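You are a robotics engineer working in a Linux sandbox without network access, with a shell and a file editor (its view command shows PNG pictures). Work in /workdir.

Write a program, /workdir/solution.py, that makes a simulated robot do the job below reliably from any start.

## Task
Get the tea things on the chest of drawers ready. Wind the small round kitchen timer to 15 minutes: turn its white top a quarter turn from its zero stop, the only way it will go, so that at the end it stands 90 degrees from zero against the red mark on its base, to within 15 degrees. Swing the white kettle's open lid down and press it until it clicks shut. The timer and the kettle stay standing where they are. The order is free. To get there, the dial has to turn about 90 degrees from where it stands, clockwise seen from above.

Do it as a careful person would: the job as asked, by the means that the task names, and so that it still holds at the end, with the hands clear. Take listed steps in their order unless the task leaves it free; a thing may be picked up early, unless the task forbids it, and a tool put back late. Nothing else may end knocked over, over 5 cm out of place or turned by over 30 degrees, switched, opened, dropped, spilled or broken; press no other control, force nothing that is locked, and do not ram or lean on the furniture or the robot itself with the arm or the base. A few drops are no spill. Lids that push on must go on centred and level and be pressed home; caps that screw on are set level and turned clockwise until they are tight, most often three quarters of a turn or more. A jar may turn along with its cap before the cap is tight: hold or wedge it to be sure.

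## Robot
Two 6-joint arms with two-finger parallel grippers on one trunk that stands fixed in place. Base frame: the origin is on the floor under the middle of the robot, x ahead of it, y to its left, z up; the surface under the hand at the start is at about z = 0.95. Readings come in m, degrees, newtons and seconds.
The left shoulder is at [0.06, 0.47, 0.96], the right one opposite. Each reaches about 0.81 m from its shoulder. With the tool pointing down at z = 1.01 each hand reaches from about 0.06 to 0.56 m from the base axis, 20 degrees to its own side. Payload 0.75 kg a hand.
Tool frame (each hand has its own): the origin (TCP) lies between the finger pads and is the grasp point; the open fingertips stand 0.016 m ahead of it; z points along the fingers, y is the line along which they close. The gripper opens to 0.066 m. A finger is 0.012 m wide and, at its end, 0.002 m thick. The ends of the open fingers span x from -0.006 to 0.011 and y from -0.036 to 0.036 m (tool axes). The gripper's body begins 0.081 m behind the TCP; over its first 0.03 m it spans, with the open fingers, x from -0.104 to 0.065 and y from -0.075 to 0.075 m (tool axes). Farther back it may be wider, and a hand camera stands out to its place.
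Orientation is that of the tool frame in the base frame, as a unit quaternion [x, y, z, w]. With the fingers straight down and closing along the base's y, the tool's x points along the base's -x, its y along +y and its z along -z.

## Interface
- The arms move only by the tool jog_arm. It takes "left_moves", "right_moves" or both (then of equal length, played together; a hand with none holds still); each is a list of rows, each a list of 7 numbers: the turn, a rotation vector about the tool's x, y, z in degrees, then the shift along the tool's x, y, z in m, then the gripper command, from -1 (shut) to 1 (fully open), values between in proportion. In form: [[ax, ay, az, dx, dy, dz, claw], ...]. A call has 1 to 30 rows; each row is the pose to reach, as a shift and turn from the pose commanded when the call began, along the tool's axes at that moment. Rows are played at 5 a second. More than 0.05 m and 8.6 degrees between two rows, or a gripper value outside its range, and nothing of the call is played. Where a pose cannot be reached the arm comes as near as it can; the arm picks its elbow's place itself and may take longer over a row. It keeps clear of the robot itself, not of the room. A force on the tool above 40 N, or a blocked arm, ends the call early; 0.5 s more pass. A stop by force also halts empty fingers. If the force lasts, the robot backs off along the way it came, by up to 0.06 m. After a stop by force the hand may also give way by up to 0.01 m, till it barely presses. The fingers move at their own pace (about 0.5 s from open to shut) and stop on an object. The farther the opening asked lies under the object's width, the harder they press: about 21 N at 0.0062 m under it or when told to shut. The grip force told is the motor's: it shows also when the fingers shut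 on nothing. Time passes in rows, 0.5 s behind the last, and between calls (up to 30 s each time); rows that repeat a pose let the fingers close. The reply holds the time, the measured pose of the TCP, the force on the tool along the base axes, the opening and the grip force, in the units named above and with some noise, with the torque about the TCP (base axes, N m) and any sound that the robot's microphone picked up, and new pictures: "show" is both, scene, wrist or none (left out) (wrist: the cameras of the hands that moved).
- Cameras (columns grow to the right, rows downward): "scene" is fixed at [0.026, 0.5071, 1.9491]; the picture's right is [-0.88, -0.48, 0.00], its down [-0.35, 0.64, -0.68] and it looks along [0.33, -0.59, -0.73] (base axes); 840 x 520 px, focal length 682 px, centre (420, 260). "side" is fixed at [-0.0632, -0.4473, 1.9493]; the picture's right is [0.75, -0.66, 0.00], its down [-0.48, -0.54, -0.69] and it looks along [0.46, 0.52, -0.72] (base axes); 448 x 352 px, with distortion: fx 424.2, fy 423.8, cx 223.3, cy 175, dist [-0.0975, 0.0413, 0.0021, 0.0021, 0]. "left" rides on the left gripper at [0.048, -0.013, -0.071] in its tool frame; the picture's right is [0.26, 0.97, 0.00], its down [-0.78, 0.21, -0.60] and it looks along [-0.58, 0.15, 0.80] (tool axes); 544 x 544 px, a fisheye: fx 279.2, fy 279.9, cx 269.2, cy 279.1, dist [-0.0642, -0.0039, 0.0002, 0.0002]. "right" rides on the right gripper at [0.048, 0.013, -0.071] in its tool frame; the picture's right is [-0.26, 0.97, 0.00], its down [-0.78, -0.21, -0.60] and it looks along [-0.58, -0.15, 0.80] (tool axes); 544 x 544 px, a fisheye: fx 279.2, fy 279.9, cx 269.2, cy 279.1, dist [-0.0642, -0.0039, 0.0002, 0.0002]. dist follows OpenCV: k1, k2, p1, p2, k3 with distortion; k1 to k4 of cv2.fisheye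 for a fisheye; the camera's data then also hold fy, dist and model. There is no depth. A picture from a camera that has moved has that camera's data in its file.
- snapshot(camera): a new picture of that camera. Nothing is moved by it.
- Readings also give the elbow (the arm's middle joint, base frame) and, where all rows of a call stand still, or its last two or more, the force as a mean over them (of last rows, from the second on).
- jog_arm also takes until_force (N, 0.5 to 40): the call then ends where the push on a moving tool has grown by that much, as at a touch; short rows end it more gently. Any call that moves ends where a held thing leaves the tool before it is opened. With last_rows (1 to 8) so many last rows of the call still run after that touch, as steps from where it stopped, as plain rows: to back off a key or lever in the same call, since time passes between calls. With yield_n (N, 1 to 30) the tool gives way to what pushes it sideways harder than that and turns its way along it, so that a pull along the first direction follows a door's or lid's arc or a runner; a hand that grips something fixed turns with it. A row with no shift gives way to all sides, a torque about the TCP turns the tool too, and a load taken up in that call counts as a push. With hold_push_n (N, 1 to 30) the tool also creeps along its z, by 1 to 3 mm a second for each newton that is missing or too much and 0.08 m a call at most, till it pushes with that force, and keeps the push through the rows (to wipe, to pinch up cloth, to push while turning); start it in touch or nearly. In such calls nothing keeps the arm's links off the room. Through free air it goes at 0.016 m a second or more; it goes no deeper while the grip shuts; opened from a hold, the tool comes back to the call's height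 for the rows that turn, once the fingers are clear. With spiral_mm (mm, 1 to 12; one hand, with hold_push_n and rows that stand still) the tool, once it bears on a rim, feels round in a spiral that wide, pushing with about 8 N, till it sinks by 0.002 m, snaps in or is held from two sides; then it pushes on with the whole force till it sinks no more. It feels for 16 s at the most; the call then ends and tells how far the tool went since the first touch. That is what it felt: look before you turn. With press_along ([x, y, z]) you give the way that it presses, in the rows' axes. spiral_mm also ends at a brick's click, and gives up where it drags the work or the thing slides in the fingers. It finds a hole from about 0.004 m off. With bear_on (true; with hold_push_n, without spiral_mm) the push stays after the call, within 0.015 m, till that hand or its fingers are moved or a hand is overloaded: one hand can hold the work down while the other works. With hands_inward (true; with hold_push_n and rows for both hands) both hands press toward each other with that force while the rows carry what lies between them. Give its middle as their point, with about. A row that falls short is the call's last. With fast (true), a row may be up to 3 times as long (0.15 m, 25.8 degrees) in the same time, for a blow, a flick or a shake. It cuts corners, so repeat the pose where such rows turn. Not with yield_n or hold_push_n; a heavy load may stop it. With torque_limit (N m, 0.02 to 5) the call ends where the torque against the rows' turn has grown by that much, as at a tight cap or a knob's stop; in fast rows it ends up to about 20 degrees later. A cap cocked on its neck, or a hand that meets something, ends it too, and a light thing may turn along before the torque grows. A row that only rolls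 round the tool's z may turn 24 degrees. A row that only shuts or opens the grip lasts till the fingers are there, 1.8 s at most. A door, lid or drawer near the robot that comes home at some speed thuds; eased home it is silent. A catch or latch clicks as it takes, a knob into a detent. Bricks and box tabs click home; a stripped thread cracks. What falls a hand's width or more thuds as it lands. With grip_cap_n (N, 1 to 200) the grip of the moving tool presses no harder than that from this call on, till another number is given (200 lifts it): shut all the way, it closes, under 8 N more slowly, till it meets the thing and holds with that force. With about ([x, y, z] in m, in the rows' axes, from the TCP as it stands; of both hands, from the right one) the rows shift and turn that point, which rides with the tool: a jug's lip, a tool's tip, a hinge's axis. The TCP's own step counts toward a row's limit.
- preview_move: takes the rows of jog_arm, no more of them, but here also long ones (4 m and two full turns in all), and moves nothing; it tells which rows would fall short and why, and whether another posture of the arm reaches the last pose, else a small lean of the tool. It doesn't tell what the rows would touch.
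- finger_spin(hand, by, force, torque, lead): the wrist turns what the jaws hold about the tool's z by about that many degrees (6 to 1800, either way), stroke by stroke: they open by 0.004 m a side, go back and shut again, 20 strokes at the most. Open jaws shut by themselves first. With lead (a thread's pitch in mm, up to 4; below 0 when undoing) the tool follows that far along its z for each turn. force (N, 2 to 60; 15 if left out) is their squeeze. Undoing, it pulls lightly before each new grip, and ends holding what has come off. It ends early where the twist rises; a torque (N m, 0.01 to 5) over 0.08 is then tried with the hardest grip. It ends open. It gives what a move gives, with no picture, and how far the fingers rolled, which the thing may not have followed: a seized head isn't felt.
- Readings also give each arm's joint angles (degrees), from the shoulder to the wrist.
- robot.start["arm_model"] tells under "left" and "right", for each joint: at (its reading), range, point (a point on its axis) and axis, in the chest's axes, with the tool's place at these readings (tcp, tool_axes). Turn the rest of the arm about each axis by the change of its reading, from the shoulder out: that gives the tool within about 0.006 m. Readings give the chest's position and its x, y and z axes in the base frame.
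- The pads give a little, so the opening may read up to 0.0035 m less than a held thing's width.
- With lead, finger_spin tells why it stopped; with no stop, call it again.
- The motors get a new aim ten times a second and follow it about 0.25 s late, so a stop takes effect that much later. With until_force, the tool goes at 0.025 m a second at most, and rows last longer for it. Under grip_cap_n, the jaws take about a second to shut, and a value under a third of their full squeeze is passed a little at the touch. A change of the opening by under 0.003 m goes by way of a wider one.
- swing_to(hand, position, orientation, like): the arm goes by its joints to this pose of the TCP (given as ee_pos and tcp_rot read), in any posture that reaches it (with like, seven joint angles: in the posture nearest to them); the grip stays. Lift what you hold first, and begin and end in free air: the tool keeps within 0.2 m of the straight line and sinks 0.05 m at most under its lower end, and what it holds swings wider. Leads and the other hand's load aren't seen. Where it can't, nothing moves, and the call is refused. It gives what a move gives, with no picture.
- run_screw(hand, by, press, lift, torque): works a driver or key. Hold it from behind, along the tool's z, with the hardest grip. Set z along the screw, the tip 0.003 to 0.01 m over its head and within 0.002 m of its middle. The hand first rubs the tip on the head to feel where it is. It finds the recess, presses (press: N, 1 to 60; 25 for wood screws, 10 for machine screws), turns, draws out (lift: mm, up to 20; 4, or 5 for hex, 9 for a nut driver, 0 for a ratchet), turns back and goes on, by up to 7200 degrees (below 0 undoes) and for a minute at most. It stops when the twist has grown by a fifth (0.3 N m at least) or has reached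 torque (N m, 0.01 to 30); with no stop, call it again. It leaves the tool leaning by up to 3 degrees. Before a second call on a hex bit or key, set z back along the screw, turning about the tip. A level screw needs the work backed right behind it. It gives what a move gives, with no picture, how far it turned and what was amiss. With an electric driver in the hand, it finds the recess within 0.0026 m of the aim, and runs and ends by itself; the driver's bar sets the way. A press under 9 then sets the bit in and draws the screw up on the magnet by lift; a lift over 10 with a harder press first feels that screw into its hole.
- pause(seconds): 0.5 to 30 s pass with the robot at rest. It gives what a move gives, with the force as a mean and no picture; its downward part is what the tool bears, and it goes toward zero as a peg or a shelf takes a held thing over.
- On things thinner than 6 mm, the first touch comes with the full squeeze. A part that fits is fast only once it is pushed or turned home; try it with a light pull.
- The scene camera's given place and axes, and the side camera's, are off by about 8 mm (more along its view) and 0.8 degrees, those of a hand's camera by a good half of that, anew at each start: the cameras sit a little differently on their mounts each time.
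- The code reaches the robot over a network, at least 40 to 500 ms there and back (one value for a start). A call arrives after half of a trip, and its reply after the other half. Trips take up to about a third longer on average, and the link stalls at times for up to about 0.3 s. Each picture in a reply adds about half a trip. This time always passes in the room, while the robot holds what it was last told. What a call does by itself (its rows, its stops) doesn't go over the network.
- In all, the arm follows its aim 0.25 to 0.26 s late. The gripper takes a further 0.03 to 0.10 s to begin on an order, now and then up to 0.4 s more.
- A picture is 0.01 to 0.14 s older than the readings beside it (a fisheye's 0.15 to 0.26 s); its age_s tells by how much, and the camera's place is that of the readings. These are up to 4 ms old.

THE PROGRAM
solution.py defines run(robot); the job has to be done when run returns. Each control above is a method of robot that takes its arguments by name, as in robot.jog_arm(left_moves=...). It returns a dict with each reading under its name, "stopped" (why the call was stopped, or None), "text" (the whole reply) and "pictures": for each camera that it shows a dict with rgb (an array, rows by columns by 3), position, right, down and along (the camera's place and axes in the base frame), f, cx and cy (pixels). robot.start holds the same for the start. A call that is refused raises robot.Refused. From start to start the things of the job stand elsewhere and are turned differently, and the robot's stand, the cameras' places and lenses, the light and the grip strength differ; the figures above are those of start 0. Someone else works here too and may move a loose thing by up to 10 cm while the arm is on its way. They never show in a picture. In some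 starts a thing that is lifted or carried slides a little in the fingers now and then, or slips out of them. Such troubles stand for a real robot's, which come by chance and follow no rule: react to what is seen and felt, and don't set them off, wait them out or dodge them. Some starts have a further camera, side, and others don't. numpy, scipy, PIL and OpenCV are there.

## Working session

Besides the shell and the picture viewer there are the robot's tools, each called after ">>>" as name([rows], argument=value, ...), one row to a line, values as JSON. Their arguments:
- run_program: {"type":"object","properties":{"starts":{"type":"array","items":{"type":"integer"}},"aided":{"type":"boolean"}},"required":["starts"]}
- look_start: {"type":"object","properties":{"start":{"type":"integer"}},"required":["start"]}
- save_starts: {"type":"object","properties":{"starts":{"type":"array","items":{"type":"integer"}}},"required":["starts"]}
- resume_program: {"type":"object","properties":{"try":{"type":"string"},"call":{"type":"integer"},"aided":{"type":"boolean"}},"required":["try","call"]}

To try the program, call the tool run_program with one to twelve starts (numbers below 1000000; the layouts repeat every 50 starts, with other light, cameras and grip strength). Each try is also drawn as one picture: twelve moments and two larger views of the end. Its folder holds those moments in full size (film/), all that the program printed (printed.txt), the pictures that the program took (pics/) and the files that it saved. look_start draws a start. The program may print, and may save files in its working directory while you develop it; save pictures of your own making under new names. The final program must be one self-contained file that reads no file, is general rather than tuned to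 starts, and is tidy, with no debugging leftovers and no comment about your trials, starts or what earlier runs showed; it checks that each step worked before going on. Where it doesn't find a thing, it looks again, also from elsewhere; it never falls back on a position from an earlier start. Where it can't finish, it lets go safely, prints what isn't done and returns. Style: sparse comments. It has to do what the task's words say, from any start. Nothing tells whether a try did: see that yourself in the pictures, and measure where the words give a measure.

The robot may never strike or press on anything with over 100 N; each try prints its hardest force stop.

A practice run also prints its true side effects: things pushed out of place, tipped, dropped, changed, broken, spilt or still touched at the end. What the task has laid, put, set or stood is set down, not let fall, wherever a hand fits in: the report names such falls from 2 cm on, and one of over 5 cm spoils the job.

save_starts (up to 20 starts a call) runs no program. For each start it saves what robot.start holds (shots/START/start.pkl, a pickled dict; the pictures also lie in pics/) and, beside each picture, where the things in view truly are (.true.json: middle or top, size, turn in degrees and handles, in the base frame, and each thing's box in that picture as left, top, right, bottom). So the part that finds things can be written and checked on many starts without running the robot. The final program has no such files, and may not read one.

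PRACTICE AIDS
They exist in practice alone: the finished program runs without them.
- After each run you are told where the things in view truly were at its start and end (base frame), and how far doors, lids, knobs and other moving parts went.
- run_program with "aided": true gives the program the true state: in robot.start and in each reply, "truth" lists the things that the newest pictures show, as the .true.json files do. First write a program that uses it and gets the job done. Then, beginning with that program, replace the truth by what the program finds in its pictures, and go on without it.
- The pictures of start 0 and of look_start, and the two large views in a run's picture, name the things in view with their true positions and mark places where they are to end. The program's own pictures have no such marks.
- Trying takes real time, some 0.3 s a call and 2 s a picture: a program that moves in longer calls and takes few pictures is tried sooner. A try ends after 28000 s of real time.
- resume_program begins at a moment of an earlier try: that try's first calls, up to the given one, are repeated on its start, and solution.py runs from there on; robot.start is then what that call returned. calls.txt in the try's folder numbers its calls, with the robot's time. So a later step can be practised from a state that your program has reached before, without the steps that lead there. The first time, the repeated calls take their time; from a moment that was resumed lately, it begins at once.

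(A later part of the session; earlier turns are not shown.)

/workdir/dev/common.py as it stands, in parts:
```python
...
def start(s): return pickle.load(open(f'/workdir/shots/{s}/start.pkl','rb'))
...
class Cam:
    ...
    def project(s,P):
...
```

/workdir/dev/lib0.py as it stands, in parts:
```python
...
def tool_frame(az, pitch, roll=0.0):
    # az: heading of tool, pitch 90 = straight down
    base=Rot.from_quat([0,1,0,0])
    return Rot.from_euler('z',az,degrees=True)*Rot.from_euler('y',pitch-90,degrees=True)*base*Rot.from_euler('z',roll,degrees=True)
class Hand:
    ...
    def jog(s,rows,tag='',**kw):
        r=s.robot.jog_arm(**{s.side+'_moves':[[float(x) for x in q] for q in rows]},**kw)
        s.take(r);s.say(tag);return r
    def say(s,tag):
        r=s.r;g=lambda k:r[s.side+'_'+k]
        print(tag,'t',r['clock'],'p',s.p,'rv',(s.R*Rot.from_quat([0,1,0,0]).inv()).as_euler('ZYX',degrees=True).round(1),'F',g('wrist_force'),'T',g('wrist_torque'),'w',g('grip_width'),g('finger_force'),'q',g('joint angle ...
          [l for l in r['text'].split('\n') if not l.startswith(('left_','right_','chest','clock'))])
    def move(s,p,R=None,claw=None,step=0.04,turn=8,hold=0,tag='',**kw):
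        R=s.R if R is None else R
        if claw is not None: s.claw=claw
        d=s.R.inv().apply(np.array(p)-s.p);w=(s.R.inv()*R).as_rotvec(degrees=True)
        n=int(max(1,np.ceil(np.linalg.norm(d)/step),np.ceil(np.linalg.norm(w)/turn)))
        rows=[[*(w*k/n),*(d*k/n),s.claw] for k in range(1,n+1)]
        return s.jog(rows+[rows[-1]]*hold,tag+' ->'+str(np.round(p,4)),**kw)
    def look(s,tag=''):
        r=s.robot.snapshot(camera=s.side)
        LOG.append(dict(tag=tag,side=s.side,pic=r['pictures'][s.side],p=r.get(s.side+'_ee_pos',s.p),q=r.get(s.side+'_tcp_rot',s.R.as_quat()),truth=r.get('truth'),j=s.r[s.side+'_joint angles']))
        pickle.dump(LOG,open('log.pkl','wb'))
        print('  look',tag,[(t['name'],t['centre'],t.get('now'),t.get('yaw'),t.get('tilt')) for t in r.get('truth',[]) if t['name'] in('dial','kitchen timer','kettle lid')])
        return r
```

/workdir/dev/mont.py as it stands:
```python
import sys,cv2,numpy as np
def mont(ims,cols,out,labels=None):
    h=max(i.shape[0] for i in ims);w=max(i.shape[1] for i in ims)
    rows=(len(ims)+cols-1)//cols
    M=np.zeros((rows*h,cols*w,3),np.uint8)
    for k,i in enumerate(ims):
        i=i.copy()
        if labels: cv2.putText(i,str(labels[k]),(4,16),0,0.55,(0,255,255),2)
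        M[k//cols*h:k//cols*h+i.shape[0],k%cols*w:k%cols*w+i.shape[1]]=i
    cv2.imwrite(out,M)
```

View /workdir/dev/m0.png

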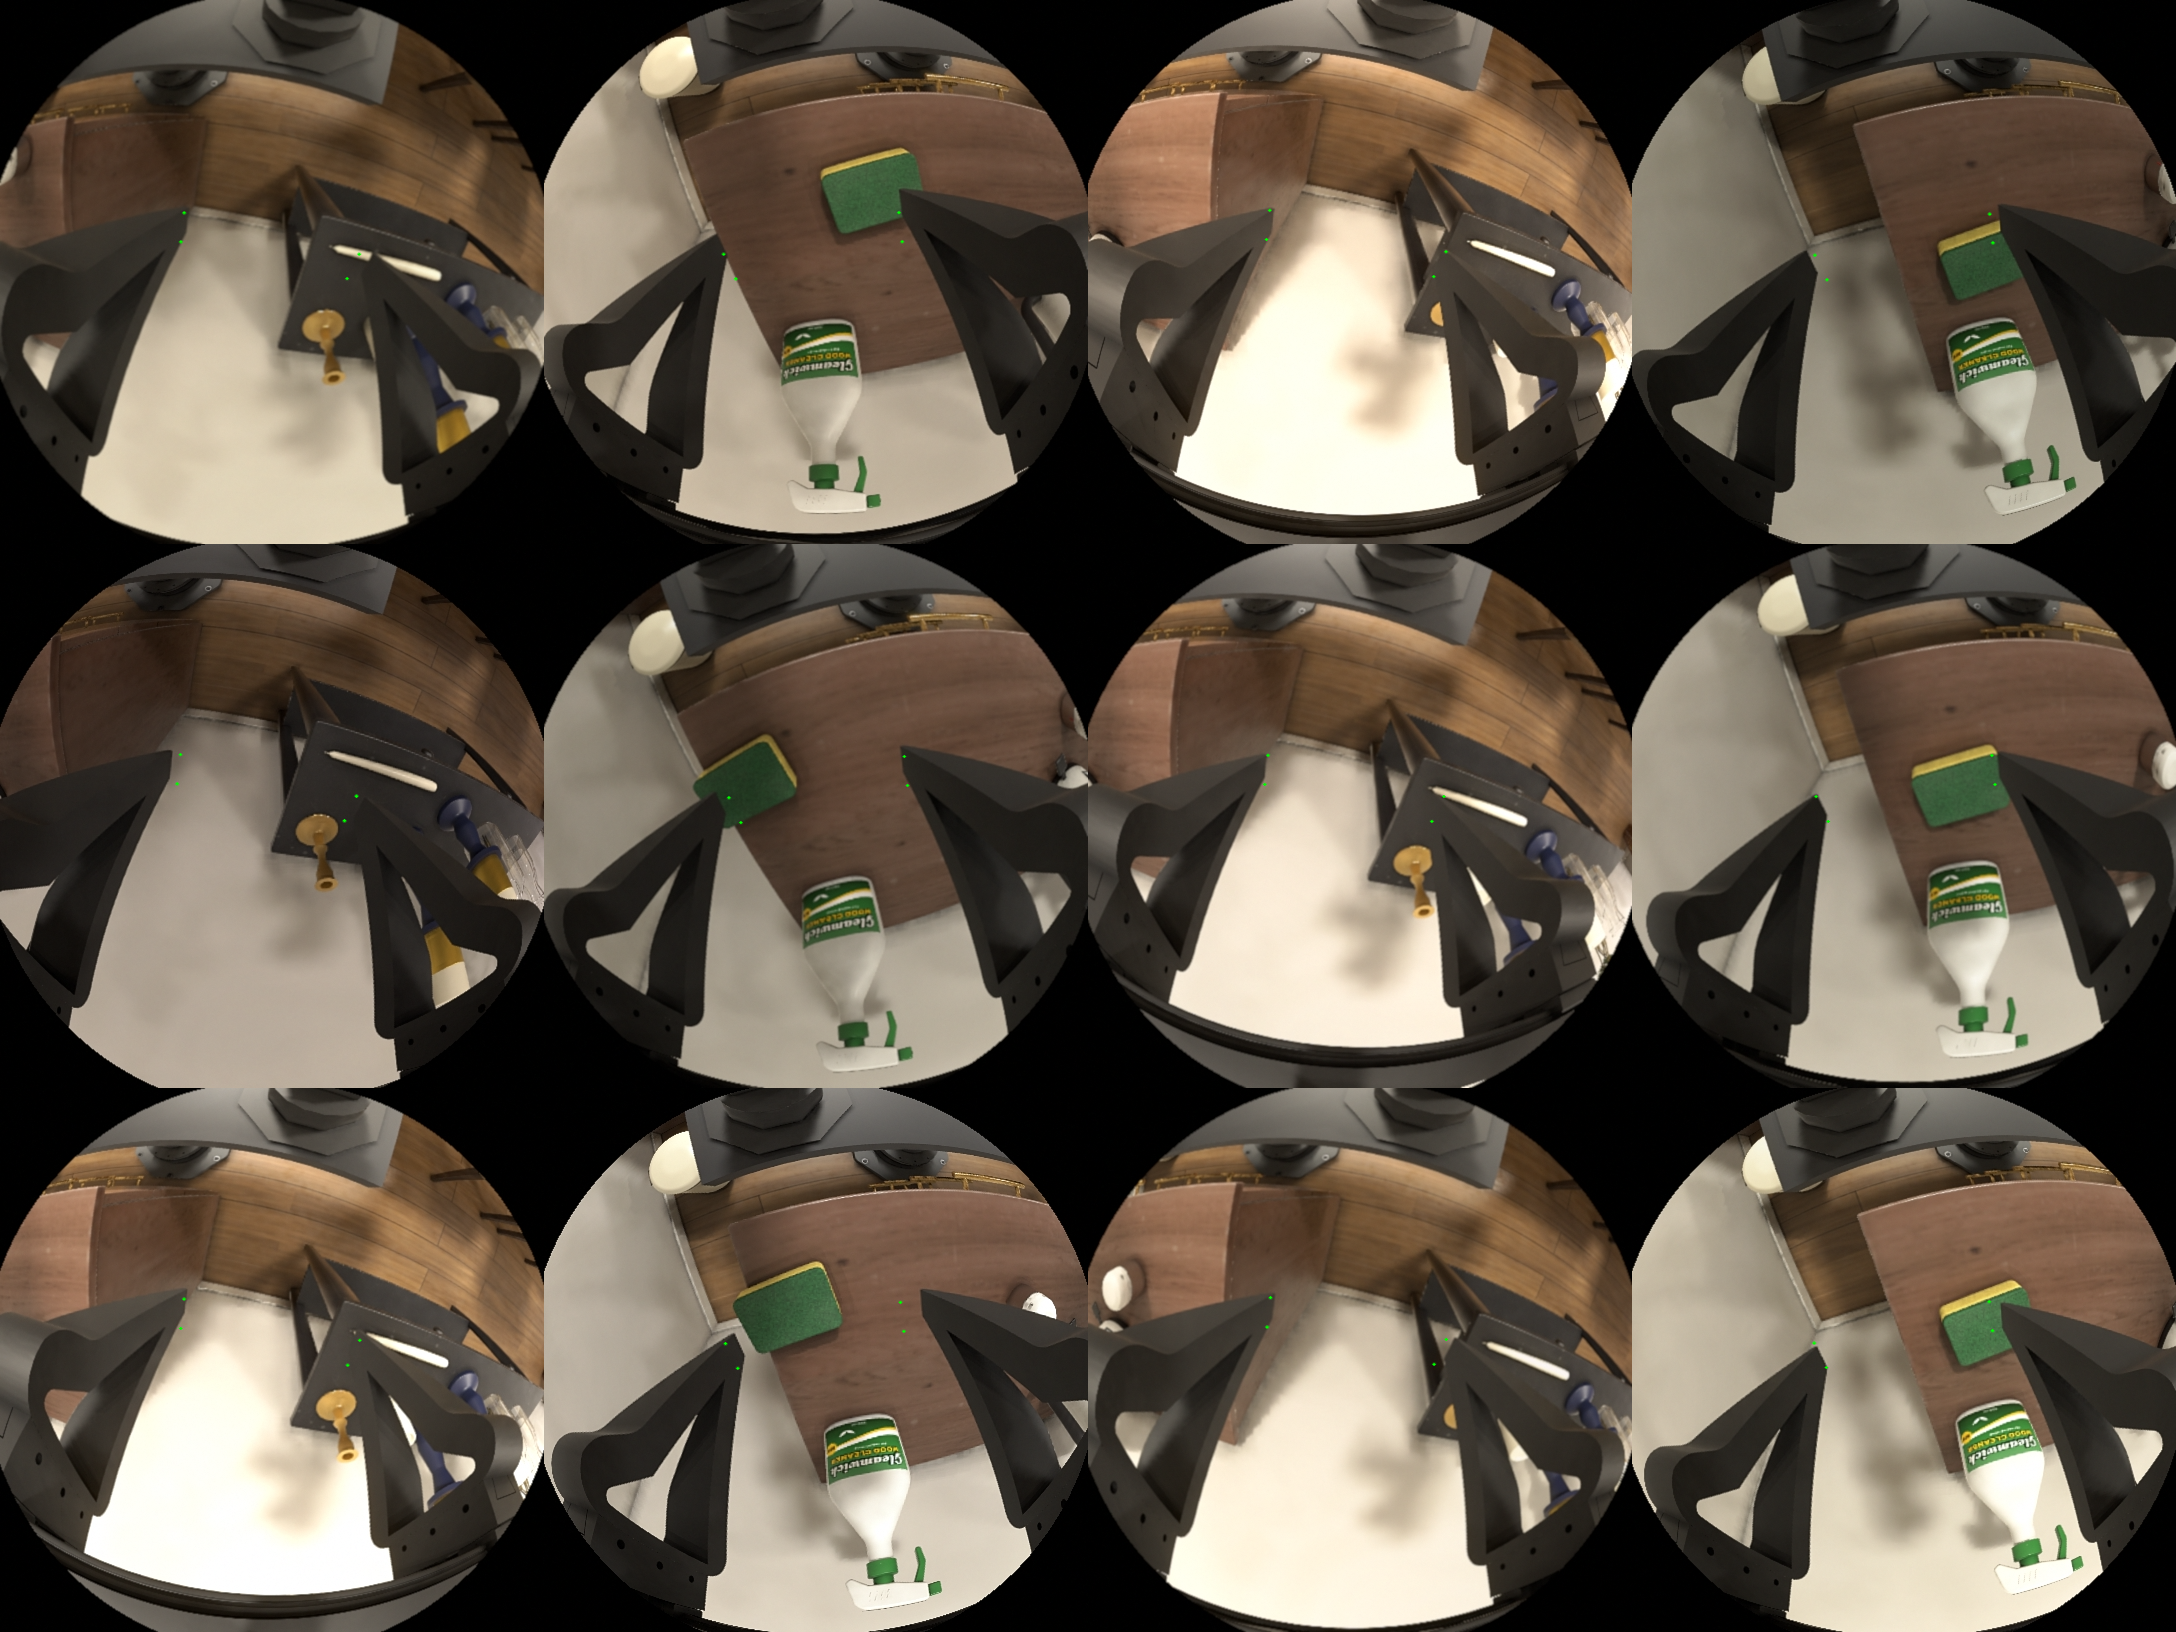

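View /workdir/dev/m1.png

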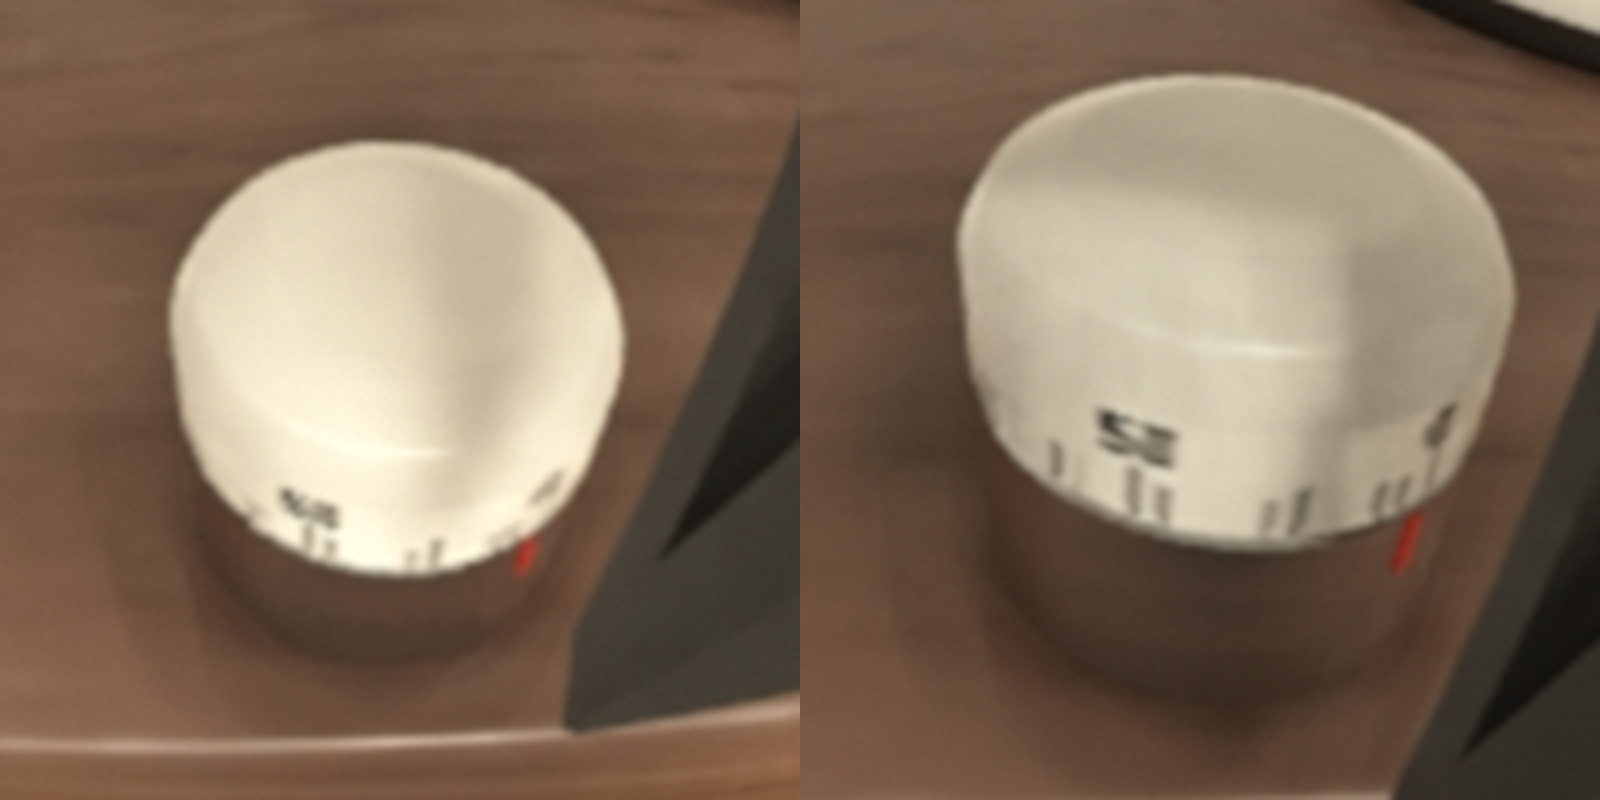

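```bash
cd /workdir; sed -i "s/'left_','right_','chest','clock'/'left_','right_','chest','clock','left joints','right joints'/" dev/lib0.py; cat > dev/e2.py <<'E'
def run(robot):
    T={t['name']:t for t in robot.start['truth']}
    c=np.array(T['dial']['centre'])
    h=Hand(robot,'left' if c[1]>0 else 'right')
    az=np.degrees(np.arctan2(*(c-h.shoulder)[1::-1]))
    home=h.p.copy(),h.R
    R=tool_frame(az+45,90)
    h.move(c+[0,0,0.14],R,hold=1)
    for i in range(3): h.move(c+[0,0,0.04],R,hold=1)
    h.look('h4')
    h.move(c+[0,0,0.025],R,hold=1,step=.005);h.look('h2.5')
    h.move(c+[0,0,0.010],R,hold=1,step=.005);h.look('h1')
    h.jog([[0,0,0,0,0,0,-1]]*3,'shut');h.claw=-1;h.look('shut')
    for i in range(3):
        h.jog([[0,0,6*k,0,0,0,-1] for k in range(1,6)],'turn');h.look('turn')
    h.jog([[0,0,0,0,0,0,1]]*3,'open');h.claw=1;h.look('open')
    h.move(h.p+[0,0,0.12],step=.01);h.look('up')
    h.move(*home)
    h=Hand(robot,'right')
    pv=np.array(T['kettle lid']['pivot'])
    az=np.degrees(np.arctan2(*(pv-h.shoulder)[1::-1]))
    R=tool_frame(az+10,20)
    h.move([0.35,-0.35,1.27],tool_frame(20,50),hold=1)
    def at(a,u,n):
        a=np.radians(a);return pv+[0,u*np.cos(a)-n*np.sin(a),u*np.sin(a)+n*np.cos(a)]
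    h.move(at(82,.075,.07),R,claw=-1,hold=1)
    h.move(at(82,.075,.06),R,claw=-1,hold=1)
    for a in (82,65,50,35,20,10,4,-2,-8,-14):
        h.move(at(a,.075,.03),R,step=.008,tag=str(a));h.look(str(a))
    robot.snapshot(camera='scene');robot.snapshot(camera='side')
    h.move(h.p+[0,0,0.06],step=.01);h.look('up')
    robot.pause(seconds=30)
    robot.snapshot(camera='scene')
E
cat dev/lib0.py dev/e2.py > solution.py
```

```text
(no output)
```

>>> run_program(starts=[0], aided=true)

```text
start 0: the program ran to its end; ended at 80 s after 51 calls; force stops 1, the hardest at 40 N; side effects: none; picture: runs/004_start0/film.png
truly, at the start (base frame, m): dial middle [0.299, 0.093, 0.998], turned to 0.0 degrees (shut 0.0, open 355.0); kettle lid middle [0.551, -0.113, 1.206], turned to 81.8 degrees (shut 0.0, open 82.0); sponge middle [0.355, -0.416, 0.966]; wood cleaner bottle trigger middle [0.565, -0.473, 1.175], turned to -0.0 degrees (shut 0.0, open 20.0); wood cleaner bottle middle [0.565, -0.51, 1.085], turned -90.0 degrees; kitchen timer middle [0.299, 0.093, 0.967], turned -55.0 degrees; kettle switch middle [0.453, -0.115, 0.972], turned to 0.0 degrees (shut 0.0, open 14.0)
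truly, at the end (base frame, m): dial middle [0.31, 0.09, 0.998], turned to 36.6 degrees (shut 0.0, open 355.0); kettle lid middle [0.551, -0.063, 1.149], turned to -0.0 degrees (shut 0.0, open 82.0); kettle middle [0.55, -0.091, 1.048], turned -90.0 degrees; kettle switch middle [0.453, -0.116, 0.972], turned to 0.0 degrees (shut 0.0, open 14.0); kitchen timer middle [0.31, 0.09, 0.967], turned -46.0 degrees; wood cleaner bottle trigger middle [0.565, -0.473, 1.175], turned to -0.0 degrees (shut 0.0, open 20.0)
truly, parts that move: dial turns from 0 (shut) to 355 (open) degrees: 0 at the start, 0 to 42.7 on the way, 36.6 at the end; kettle lid turns from 0 (shut) to 82 (open) degrees: 81.8 at the start, -0 to 81.8 on the way, -0 at the end; wood cleaner bottle trigger turns from 0 (shut) to 20 (open) degrees: -0 at the start, -0 to -0 on the way, -0 at the end; kettle switch turns from 0 (shut) to 14 (open) degrees: 0 at the start, 0 to 0 on the way, 0 at the end; top chest drawer slides from 0 (shut) to 343 (open) mm: 0 at the start, 0 to 0 on the way, 0 at the end
 5.6] T [-0.22, 0.23, 0.11] w 0.0 16.4 q [38.3, 20.4, 0.0, 61.2, 14.3, 28.5, -15.0] None []
  look 10 [('dial', [0.31, 0.09, 0.998], 40.6, None, None), ('kettle lid', [0.551, -0.063, 1.149], -0.0, None, None), ('kitchen timer', [0.31, 0.09, 0.967], None, -46.0, 0)]
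4 ->[ 0.55   -0.0493  1.1842] t 41.8 p [ 0.5507 -0.0493  1.1867] rv [ 45.1 -70.9   0.1] F [9.5, 6.3, 9.9] T [-0.13, 0.2, 0.12] w 0.0 16.6 q [38.7, 20.4, 0.0, 63.6, 14.2, 26.1, -15.0] None []
  look 4 [('dial', [0.31, 0.09, 0.998], 40.4, None, None), ('kettle lid', [0.551, -0.063, 1.149], -0.0, None, None), ('kitchen timer', [0.31, 0.09, 0.967], None, -46.0, 0)]
-2 ->[ 0.55   -0.046   1.1764] t 43.2 p [ 0.5493 -0.0467  1.1862] rv [ 45.9 -71.4  -0.5] F [16.7, 11.4, 19.4] T [0.0, 0.19, 0.1] w 0.0 16.1 q [39.0, 20.3, 0.0, 64.1, 14.6, 25.0, -15.6] None []
  look -2 [('dial', [0.31, 0.09, 0.998], 40.3, None, None), ('kettle lid', [0.551, -0.063, 1.149], -0.0, None, None), ('kitchen timer', [0.31, 0.09, 0.967], None, -46.0, 0)]
-8 ->[ 0.55   -0.0436  1.1683] t 44.6 p [ 0.549  -0.0469  1.1861] rv [ 46.2 -71.8  -0.8] F [19.0, 12.9, 26.5] T [-0.13, 0.04, 0.05] w 0.0 15.9 q [39.0, 20.1, 0.0, 64.8, 14.7, 24.2, -15.8] None []
  look -8 [('dial', [0.31, 0.09, 0.998], 40.2, None, None), ('kettle lid', [0.551, -0.063, 1.149], -0.0, None, None), ('kitchen timer', [0.31, 0.09, 0.967], None, -46.0, 0)]
-14 ->[ 0.55  -0.042  1.16 ] t 46.2 p [ 0.5481 -0.0461  1.1859] rv [ 46.1 -72.9  -0.9] F [-3.5, -2.2, -4.1] T [0.04, -0.17, 0.0] w 0.0 0.0 q [39.2, 19.7, 0.0, 65.9, 14.9, 22.3, -15.9] stopped in row 4 (right hand): the force on the tool passed its limit at 40 N (the readings are from after the stop); the commanded pose is now the measured one ['stops so far: 1, the hardest at 40 N', 'stopped in row 4 (right hand): the force on the tool passed its limit at 40 N (the readings are from after the stop); the commanded pose is now the measured one']
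  look -14 [('dial', [0.31, 0.09, 0.998], 40.0, None, None), ('kettle lid', [0.551, -0.063, 1.149], -0.0, None, None), ('kitchen timer', [0.31, 0.09, 0.967], None, -46.0, 0)]
 ->[ 0.5481 -0.0461  1.2459] t 48.9 p [ 0.5451 -0.0484  1.2511] rv [ 46.6 -73.2  -1.3] F [-19.7, -16.7, -15.1] T [0.24, -0.17, -0.05] w 0.0 0.1 q [39.2, 21.8, 0.0, 50.3, 9.8, 35.3, -10.1] None ['stops so far: 1, the hardest at 40 N']
  look up [('dial', [0.31, 0.09, 0.998], 39.7, None, None), ('kettle lid', [0.551, -0.063, 1.149], -0.0, None, None), ('kitchen timer', [0.31, 0.09, 0.967], None, -46.0, 0)]
```

```bash
cd /workdir/runs/004_start0; sed -E 's/q \[[^]]*\]//; s/None//g' printed.txt | cut -c1-300 | head -38; cd ../../dev; cat > show.py <<'E'
import sys
from common import *
L=pickle.load(open(sys.argv[1]+'/log.pkl','rb'))
idx=eval(sys.argv[2]) if len(sys.argv)>2 else range(len(L))
k=float(sys.argv[3]) if len(sys.argv)>3 else .75
mont([cv2.resize(L[i]['pic']['rgb'][:,:,::-1],None,fx=k,fy=k,interpolation=cv2.INTER_AREA) for i in idx],int(1700/544/k),'m0.png',[L[i]['tag'] for i in idx])
E
python3 show.py ../runs/004_start0 "[0,1,2,3,4,6,7,8,9,11,13,15]"
```

```text
 ->[0.299 0.093 1.138] t 2.8 p [0.2986 0.0922 1.1335] rv [-12.9  -0.    0.7] F [-11.9, 19.6, -15.4] T [-0.31, -0.2, -0.04] w 0.0662 0.1   []
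 ->[0.299 0.093 1.038] t 4.3 p [0.3016 0.0883 1.0268] rv [-12.6   0.8   1.6] F [10.8, -18.3, 4.9] T [0.32, 0.07, 0.0] w 0.0662 0.0   []
 ->[0.299 0.093 1.038] t 5.3 p [0.2988 0.093  1.0373] rv [-12.5   0.2  -0.4] F [10.9, -18.0, 5.7] T [0.34, 0.06, 0.04] w 0.0662 0.0   []
 ->[0.299 0.093 1.038] t 6.3 p [0.2992 0.0937 1.038 ] rv [-12.5   0.1  -0.4] F [9.4, -15.4, 3.9] T [0.13, 0.24, 0.0] w 0.0662 0.1   []
  look h4 [('dial', [0.299, 0.093, 0.998], 0.0, , ), ('kettle lid', [0.551, -0.113, 1.206], 81.8, , ), ('kitchen timer', [0.299, 0.093, 0.967], , -55.0, 0)]
 ->[0.299 0.093 1.023] t 8.3 p [0.2986 0.0935 1.0274] rv [-12.6  -0.3  -0.2] F [10.2, -15.3, 7.3] T [0.19, 0.3, -0.06] w 0.0661 0.1   []
  look h2.5 [('dial', [0.299, 0.093, 0.998], -0.0, , ), ('kettle lid', [0.551, -0.113, 1.206], 81.8, , ), ('kitchen timer', [0.299, 0.093, 0.967], , -55.0, 0)]
 ->[0.299 0.093 1.008] t 10.1 p [0.2987 0.0935 1.0263] rv [-12.6  -1.8  -1.9] F [5.0, -9.3, 18.6] T [0.02, 0.3, 0.0] w 0.0658 0.2   []
  look h1 [('dial', [0.299, 0.093, 0.998], -0.0, , ), ('kettle lid', [0.551, -0.113, 1.206], 81.8, , ), ('kitchen timer', [0.299, 0.093, 0.967], , -55.0, 0)]
shut t 11.9 p [0.2987 0.0949 1.0289] rv [-12.6  -2.2  -1.8] F [1.3, -2.4, 15.1] T [0.33, 0.25, 0.02] w 0.0 16.9   []
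  look shut [('dial', [0.3, 0.096, 0.998], 4.7, , ), ('kettle lid', [0.551, -0.113, 1.206], 81.8, , ), ('kitchen timer', [0.3, 0.096, 0.967], , -55.0, 0)]
turn t 13.9 p [0.3012 0.0942 1.0291] rv [-41.7  -3.4  -0.5] F [6.5, -8.8, 16.0] T [0.08, 0.17, 0.12] w 0.0 16.6   []
  look turn [('dial', [0.3, 0.096, 0.998], 27.6, , ), ('kettle lid', [0.551, -0.113, 1.206], 81.8, , ), ('kitchen timer', [0.3, 0.096, 0.967], , -55.0, 0)]
turn t 15.8 p [0.3006 0.0947 1.029 ] rv [-72.   -2.9   1.3] F [0.5, -1.9, 15.5] T [-0.34, -0.05, 0.07] w 0.0 16.4   []
  look turn [('dial', [0.299, 0.097, 0.998], 31.6, , ), ('kettle lid', [0.551, -0.113, 1.206], 81.8, , ), ('kitchen timer', [0.299, 0.097, 0.967], , -57.0, 0)]
turn t 17.9 p [0.3006 0.0951 1.029 ] rv [-102.1   -1.8    2.5] F [0.7, -0.5, 11.9] T [0.07, 0.02, 0.1] w 0.0 16.1   []
  look turn [('dial', [0.299, 0.097, 0.998], 30.0, , ), ('kettle lid', [0.551, -0.113, 1.206], 81.8, , ), ('kitchen timer', [0.299, 0.097, 0.967], , -57.0, 0)]
open t 19.7 p [0.2977 0.0944 1.0312] rv [-102.9   -2.3    2.3] F [-5.9, 6.5, 10.4] T [-0.12, -0.26, 0.02] w 0.0652 0.0   []
  look open [('dial', [0.318, 0.089, 1.003], 42.7, , ), ('kettle lid', [0.551, -0.113, 1.206], 81.8, , ), ('kitchen timer', [0.311, 0.089, 0.973], , -47.0, 14)]
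 ->[0.2977 0.0944 1.1512] t 23.0 p [0.3005 0.0916 1.137 ] rv [-102.8   -0.9    0.9] F [-10.0, 18.1, -14.6] T [-0.21, -0.17, 0.02] w 0.0657 0.0   []
  look up [('dial', [0.31, 0.09, 0.998], 42.3, , ), ('kettle lid', [0.551, -0.113, 1.206], 81.8, , ), ('kitchen timer', [0.31, 0.09, 0.967], , -46.0, 0)]
 ->[0.3005 0.4709 1.1583] t 26.4 p [0.3039 0.4689 1.1537] rv [-0.6  1.5 -0.5] F [5.9, 0.1, -1.8] T [-0.1, -0.35, -0.04] w 0.0657 0.1   []
 ->[ 0.35 -0.35  1.27] t 28.4 p [ 0.3528 -0.3484  1.262 ] rv [ 20.1 -38.   -0.1] F [1.6, 0.3, -8.3] T [-0.04, 0.37, 0.07] w 0.066 0.1   []
 ->[ 0.55   -0.1809  1.233 ] t 30.7 p [ 0.5467 -0.1826  1.2425] rv [ 47.6 -70.7  -2.3] F [-16.5, -6.2, -9.4] T [-0.24, 0.22, 0.16] w 0.0 16.3   []
 ->[ 0.55   -0.171   1.2316] t 31.8 p [ 0.5509 -0.1726  1.2333] rv [ 46.  -70.3  -0.8] F [-16.7, -8.7, -11.0] T [-0.06, 0.22, 0.15] w 0.0 16.6   []
82 ->[ 0.55   -0.1413  1.2274] t 33.2 p [ 0.5497 -0.1396  1.2293] rv [ 46.  -69.9  -0.7] F [-16.3, -9.7, -10.8] T [-0.16, 0.27, 0.2] w 0.0 16.4   []
  look 82 [('dial', [0.31, 0.09, 0.998], 41.3, , ), ('kettle lid', [0.551, -0.105, 1.205], 74.1, , ), ('kitchen timer', [0.31, 0.09, 0.967], , -46.0, 0)]
65 ->[ 0.55   -0.1175  1.2297] t 34.6 p [ 0.5499 -0.117   1.2292] rv [ 45.4 -70.1   0. ] F [-17.3, -10.8, -10.5] T [-0.08, 0.17, 0.09] w 0.0 16.1   ['heard: click']
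  look 65 [('dial', [0.31, 0.09, 0.998], 41.2, , ), ('kettle lid', [0.551, -0.063, 1.149], -0.0, , ), ('kitchen timer', [0.31, 0.09, 0.967], , -46.0, 0)]
50 ->[ 0.55   -0.0968  1.2257] t 36.1 p [ 0.5503 -0.0964  1.2261] rv [ 45.6 -70.   -0. ] F [-16.7, -12.3, -10.9] T [-0.15, 0.25, 0.16] w 0.0 16.5   []
  look 50 [('dial', [0.31, 0.09, 0.998], 41.0, , ), ('kettle lid', [0.551, -0.063, 1.149], -0.0, , ), ('kitchen timer', [0.31, 0.09, 0.967], , -46.0, 0)]
35 ->[ 0.55   -0.0778  1.2166] t 37.7 p [ 0.5495 -0.0784  1.2168] rv [ 45.7 -70.   -0.3] F [-17.3, -11.9, -9.6] T [-0.19, 0.28, 0.1] w 0.0 16.8   []
  look 35 [('dial', [0.31, 0.09, 0.998], 40.9, , ), ('kettle lid', [0.551, -0.063, 1.149], -0.0, , ), ('kitchen timer', [0.31, 0.09, 0.967], , -46.0, 0)]
20 ->[ 0.55   -0.0618  1.2028] t 39.2 p [ 0.5504 -0.0615  1.2022] rv [ 44.5 -69.6   0.4] F [-16.2, -13.3, -10.0] T [-0.19, 0.32, 0.06] w 0.0 16.2   []
  look 20 [('dial', [0.31, 0.09, 0.998], 40.7, , ), ('kettle lid', [0.551, -0.063, 1.149], -0.0, , ), ('kitchen timer', [0.31, 0.09, 0.967], , -46.0, 0)]
10 ->[ 0.55   -0.0533  1.1916] t 40.5 p [ 0.5511 -0.0523  1.1992] rv [ 45.2 -70.9   0.2] F [0.0, -0.6, 5.6] T [-0.22, 0.23, 0.11] w 0.0 16.4   []
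  look 10 [('dial', [0.31, 0.09, 0.998], 40.6, , ), ('kettle lid', [0.551, -0.063, 1.149], -0.0, , ), ('kitchen timer', [0.31, 0.09, 0.967], , -46.0, 0)]
4 ->[ 0.55   -0.0493  1.1842] t 41.8 p [ 0.5507 -0.0493  1.1867] rv [ 45.1 -70.9   0.1] F [9.5, 6.3, 9.9] T [-0.13, 0.2, 0.12] w 0.0 16.6   []
```

View /workdir/dev/m0.png

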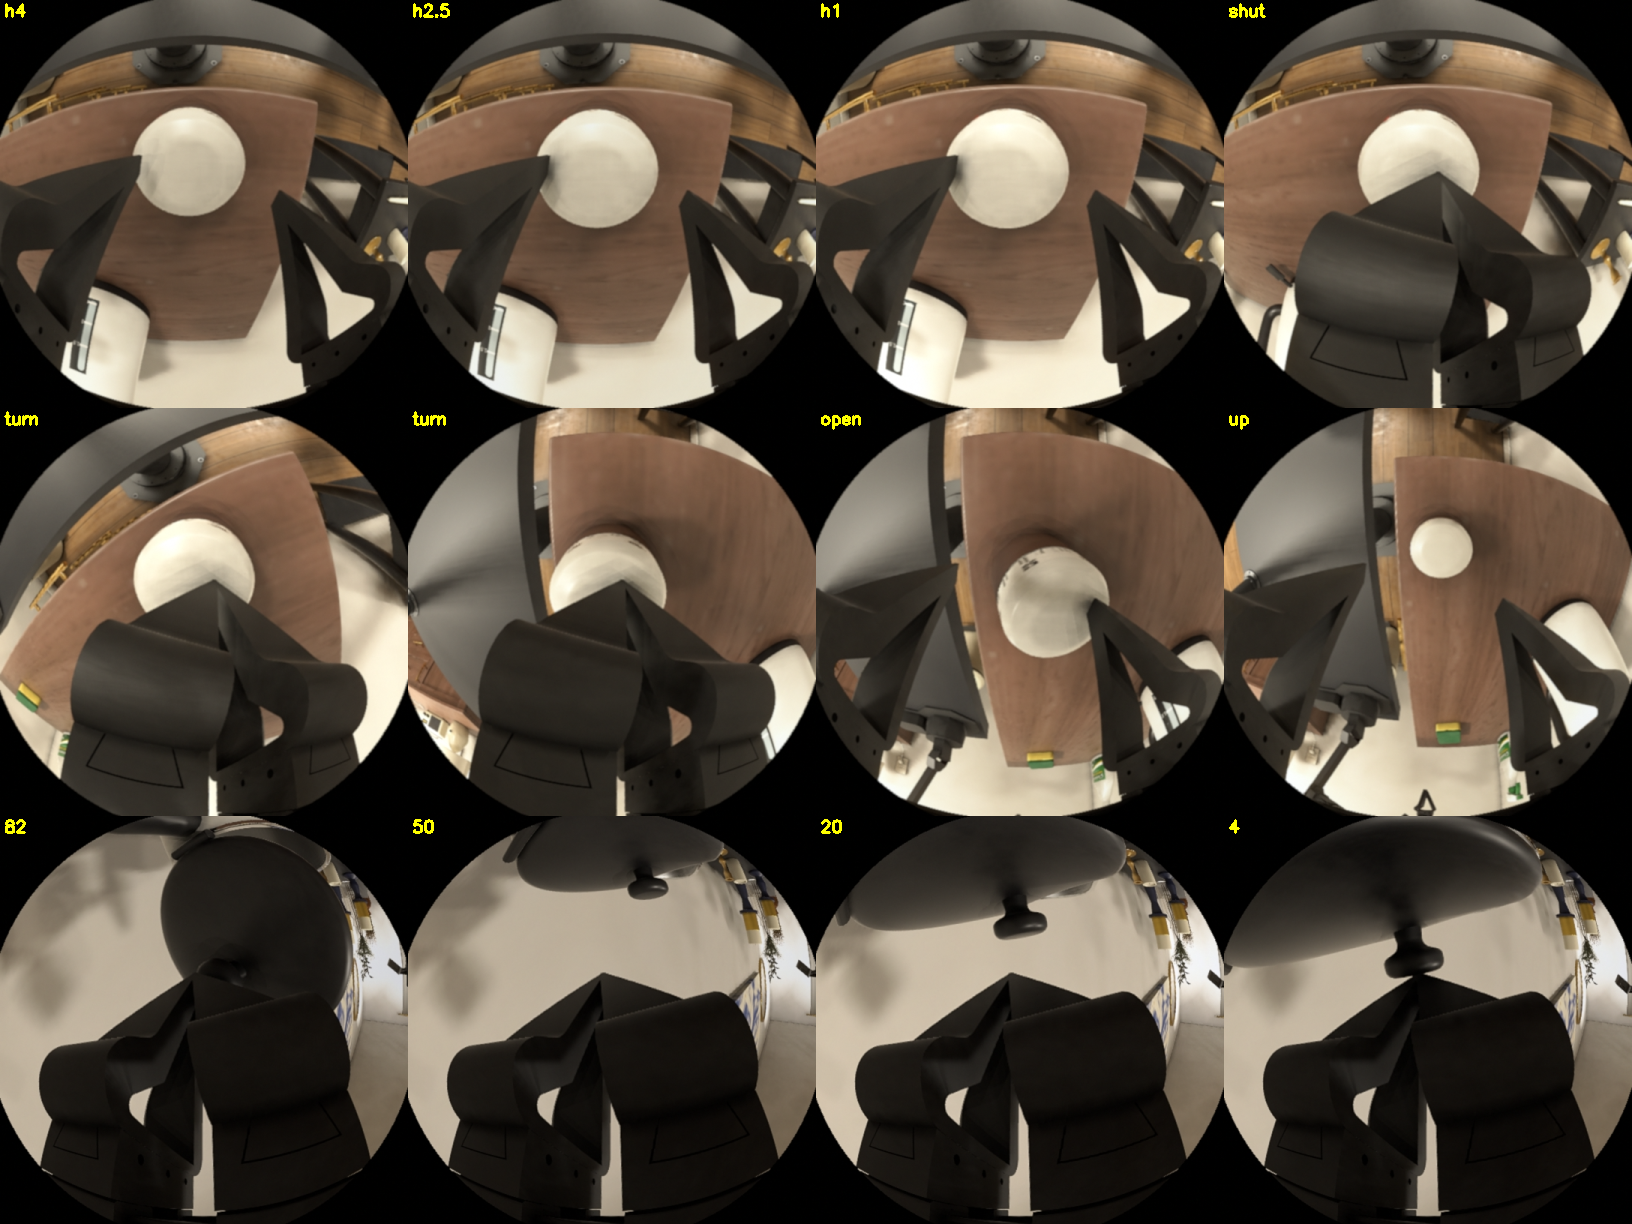

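```bash
cd /workdir/dev; python3 -c "
from common import *
L=pickle.load(open('../runs/003_start0/log.pkl','rb'))
im=L[6]['pic']['rgb'][:,:,::-1]
im=(255*(im/255.)**.5).astype(np.uint8)
im=cv2.resize(im[160:544],None,fx=3.5,fy=3.5,interpolation=cv2.INTER_CUBIC)
for x in range(0,544,50):
  for y in range(200,544,50):
    p=(int((x+.5)*3.5),int((y-160+.5)*3.5));cv2.circle(im,p,2,(0,0,255),-1);cv2.putText(im,f'{x},{y}',p,0,.4,(0,0,255))
cv2.imwrite('m0.png',im)
"
```

```text
(no output)
```

View /workdir/dev/m0.png

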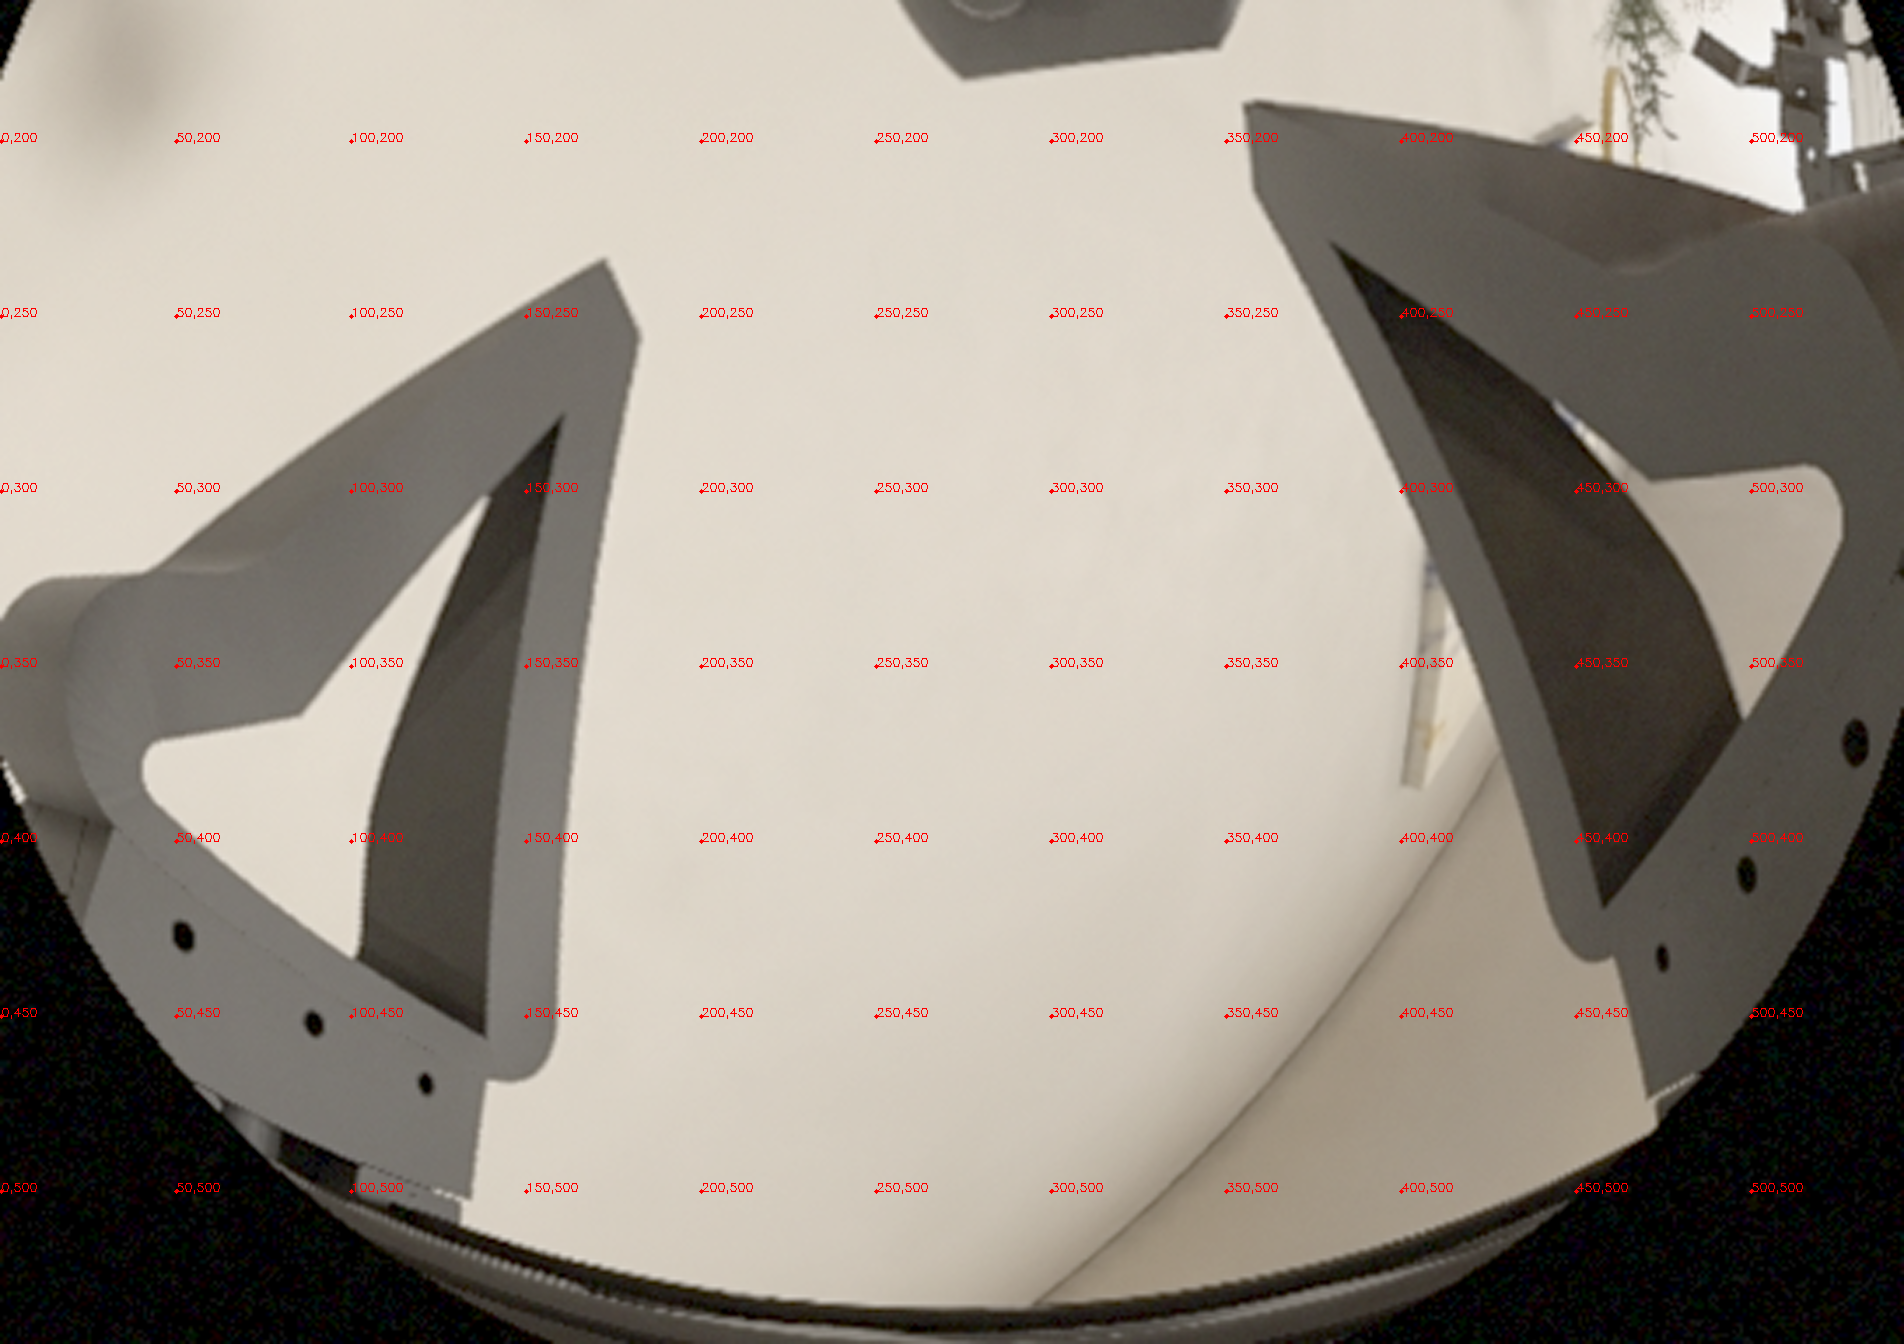

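```bash
cd /workdir/dev; cat > f1.py <<'E'
from common import *
from scipy.spatial.transform import Rotation as Rot
from scipy.optimize import least_squares
np.set_printoptions(suppress=True,precision=4,linewidth=200)
for side in('left','right'):
    A=[];B=[]
    for s in range(40):
        d=start(s);c=Cam(d['pictures'][side]);R=Rot.from_quat(d[side+'_tcp_rot']);p=np.array(d[side+'_ee_pos'])
        A.append(R.inv().apply(c.p-p));B.append(R.inv().apply(c.R))
    print(np.mean(A,0),np.std(A,0),np.mean(B,0),np.std(B,0).max())
c=Cam(start(0)['pictures']['right']);p0=np.mean(A,0);R0=np.mean(B,0)
l=np.array([(605,259),(641,338),(556,1030),(487,1080),(471,1198),(565,412),(487,1038),(426,1084),(314,1024),(184,937),(302,714)])/3.5+[-.5,159.5]
r=np.array([(1243,102),(1254,190),(1555,925),(1615,958),(1648,1098),(1329,240),(1604,909),(1662,958),(1747,874),(1855,743),(1650,480)])/3.5+[-.5,159.5]
def res(x):
    c.p=p0+x[:3];c.R=Rot.from_rotvec(x[3:6]).apply(R0);P=x[6:].reshape(-1,3)
    return np.r_[(c.project(P)-r).ravel(),(c.project(P*[1,-1,1])-l).ravel(),x[:3]/.005,x[3:6]/.005,(P[:2,1].mean()-.033)*1e4,(P[:2,2].mean()-.016)*1e4,(P[1,0]+.006)*1e4]
o=least_squares(res,np.r_[np.zeros(6),np.tile([0,.033,-.03],len(l))])
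print(o.x[:3],np.degrees(o.x[3:6]));print(o.x[6:].reshape(-1,3));print(o.fun)
E
python3 f1.py
```

```text
[ 0.048  -0.0127 -0.0711] [0.0006 0.0007 0.0002] [[ 0.2559  0.9667  0.    ]
 [-0.7757  0.2054 -0.5967]
 [-0.5769  0.1527  0.8025]] 0.0010221859848955463
[ 0.0481  0.0126 -0.0711] [0.0006 0.0008 0.0001] [[-0.2561  0.9666 -0.0003]
 [-0.7755 -0.2056 -0.5969]
 [-0.5771 -0.1527  0.8023]] 0.001274323107507275
[-0.0108 -0.0002  0.0004] [ 0.0714 -0.0526  0.0026]
[[ 0.0039  0.033   0.0159]
 [-0.006   0.033   0.0161]
 [-0.0314  0.04   -0.0517]
 [-0.0248  0.0412 -0.0585]
 [-0.0252  0.0414 -0.0703]
 [-0.003   0.0351 -0.0012]
 [-0.0234  0.0408 -0.0548]
 [-0.0179  0.0412 -0.0615]
 [-0.0063  0.0417 -0.0615]
 [ 0.0057  0.042  -0.0616]
 [ 0.0043  0.04   -0.0424]]
[-0.1869  0.0192  0.2156  0.7038 -0.7844 -1.9081  0.0406  0.0852  0.019   0.0351 -0.0259 -0.1348  0.048   0.1055  0.1314  0.2493  0.197   0.3242  0.2119  0.2956 -0.0252 -0.0753 -0.0815  0.0477
  0.0441 -0.6825 -0.3433  2.3603  0.0246 -0.1091  0.0145 -0.0444  0.0389  0.1493  0.0262 -0.1356  0.0935 -0.3313  0.1601 -0.4684  0.1919 -0.4824  0.0023  0.1052 -2.152  -0.03    0.0851  0.2491
 -0.1835  0.0092  0.0612 -0.0017  0.043 ]
```

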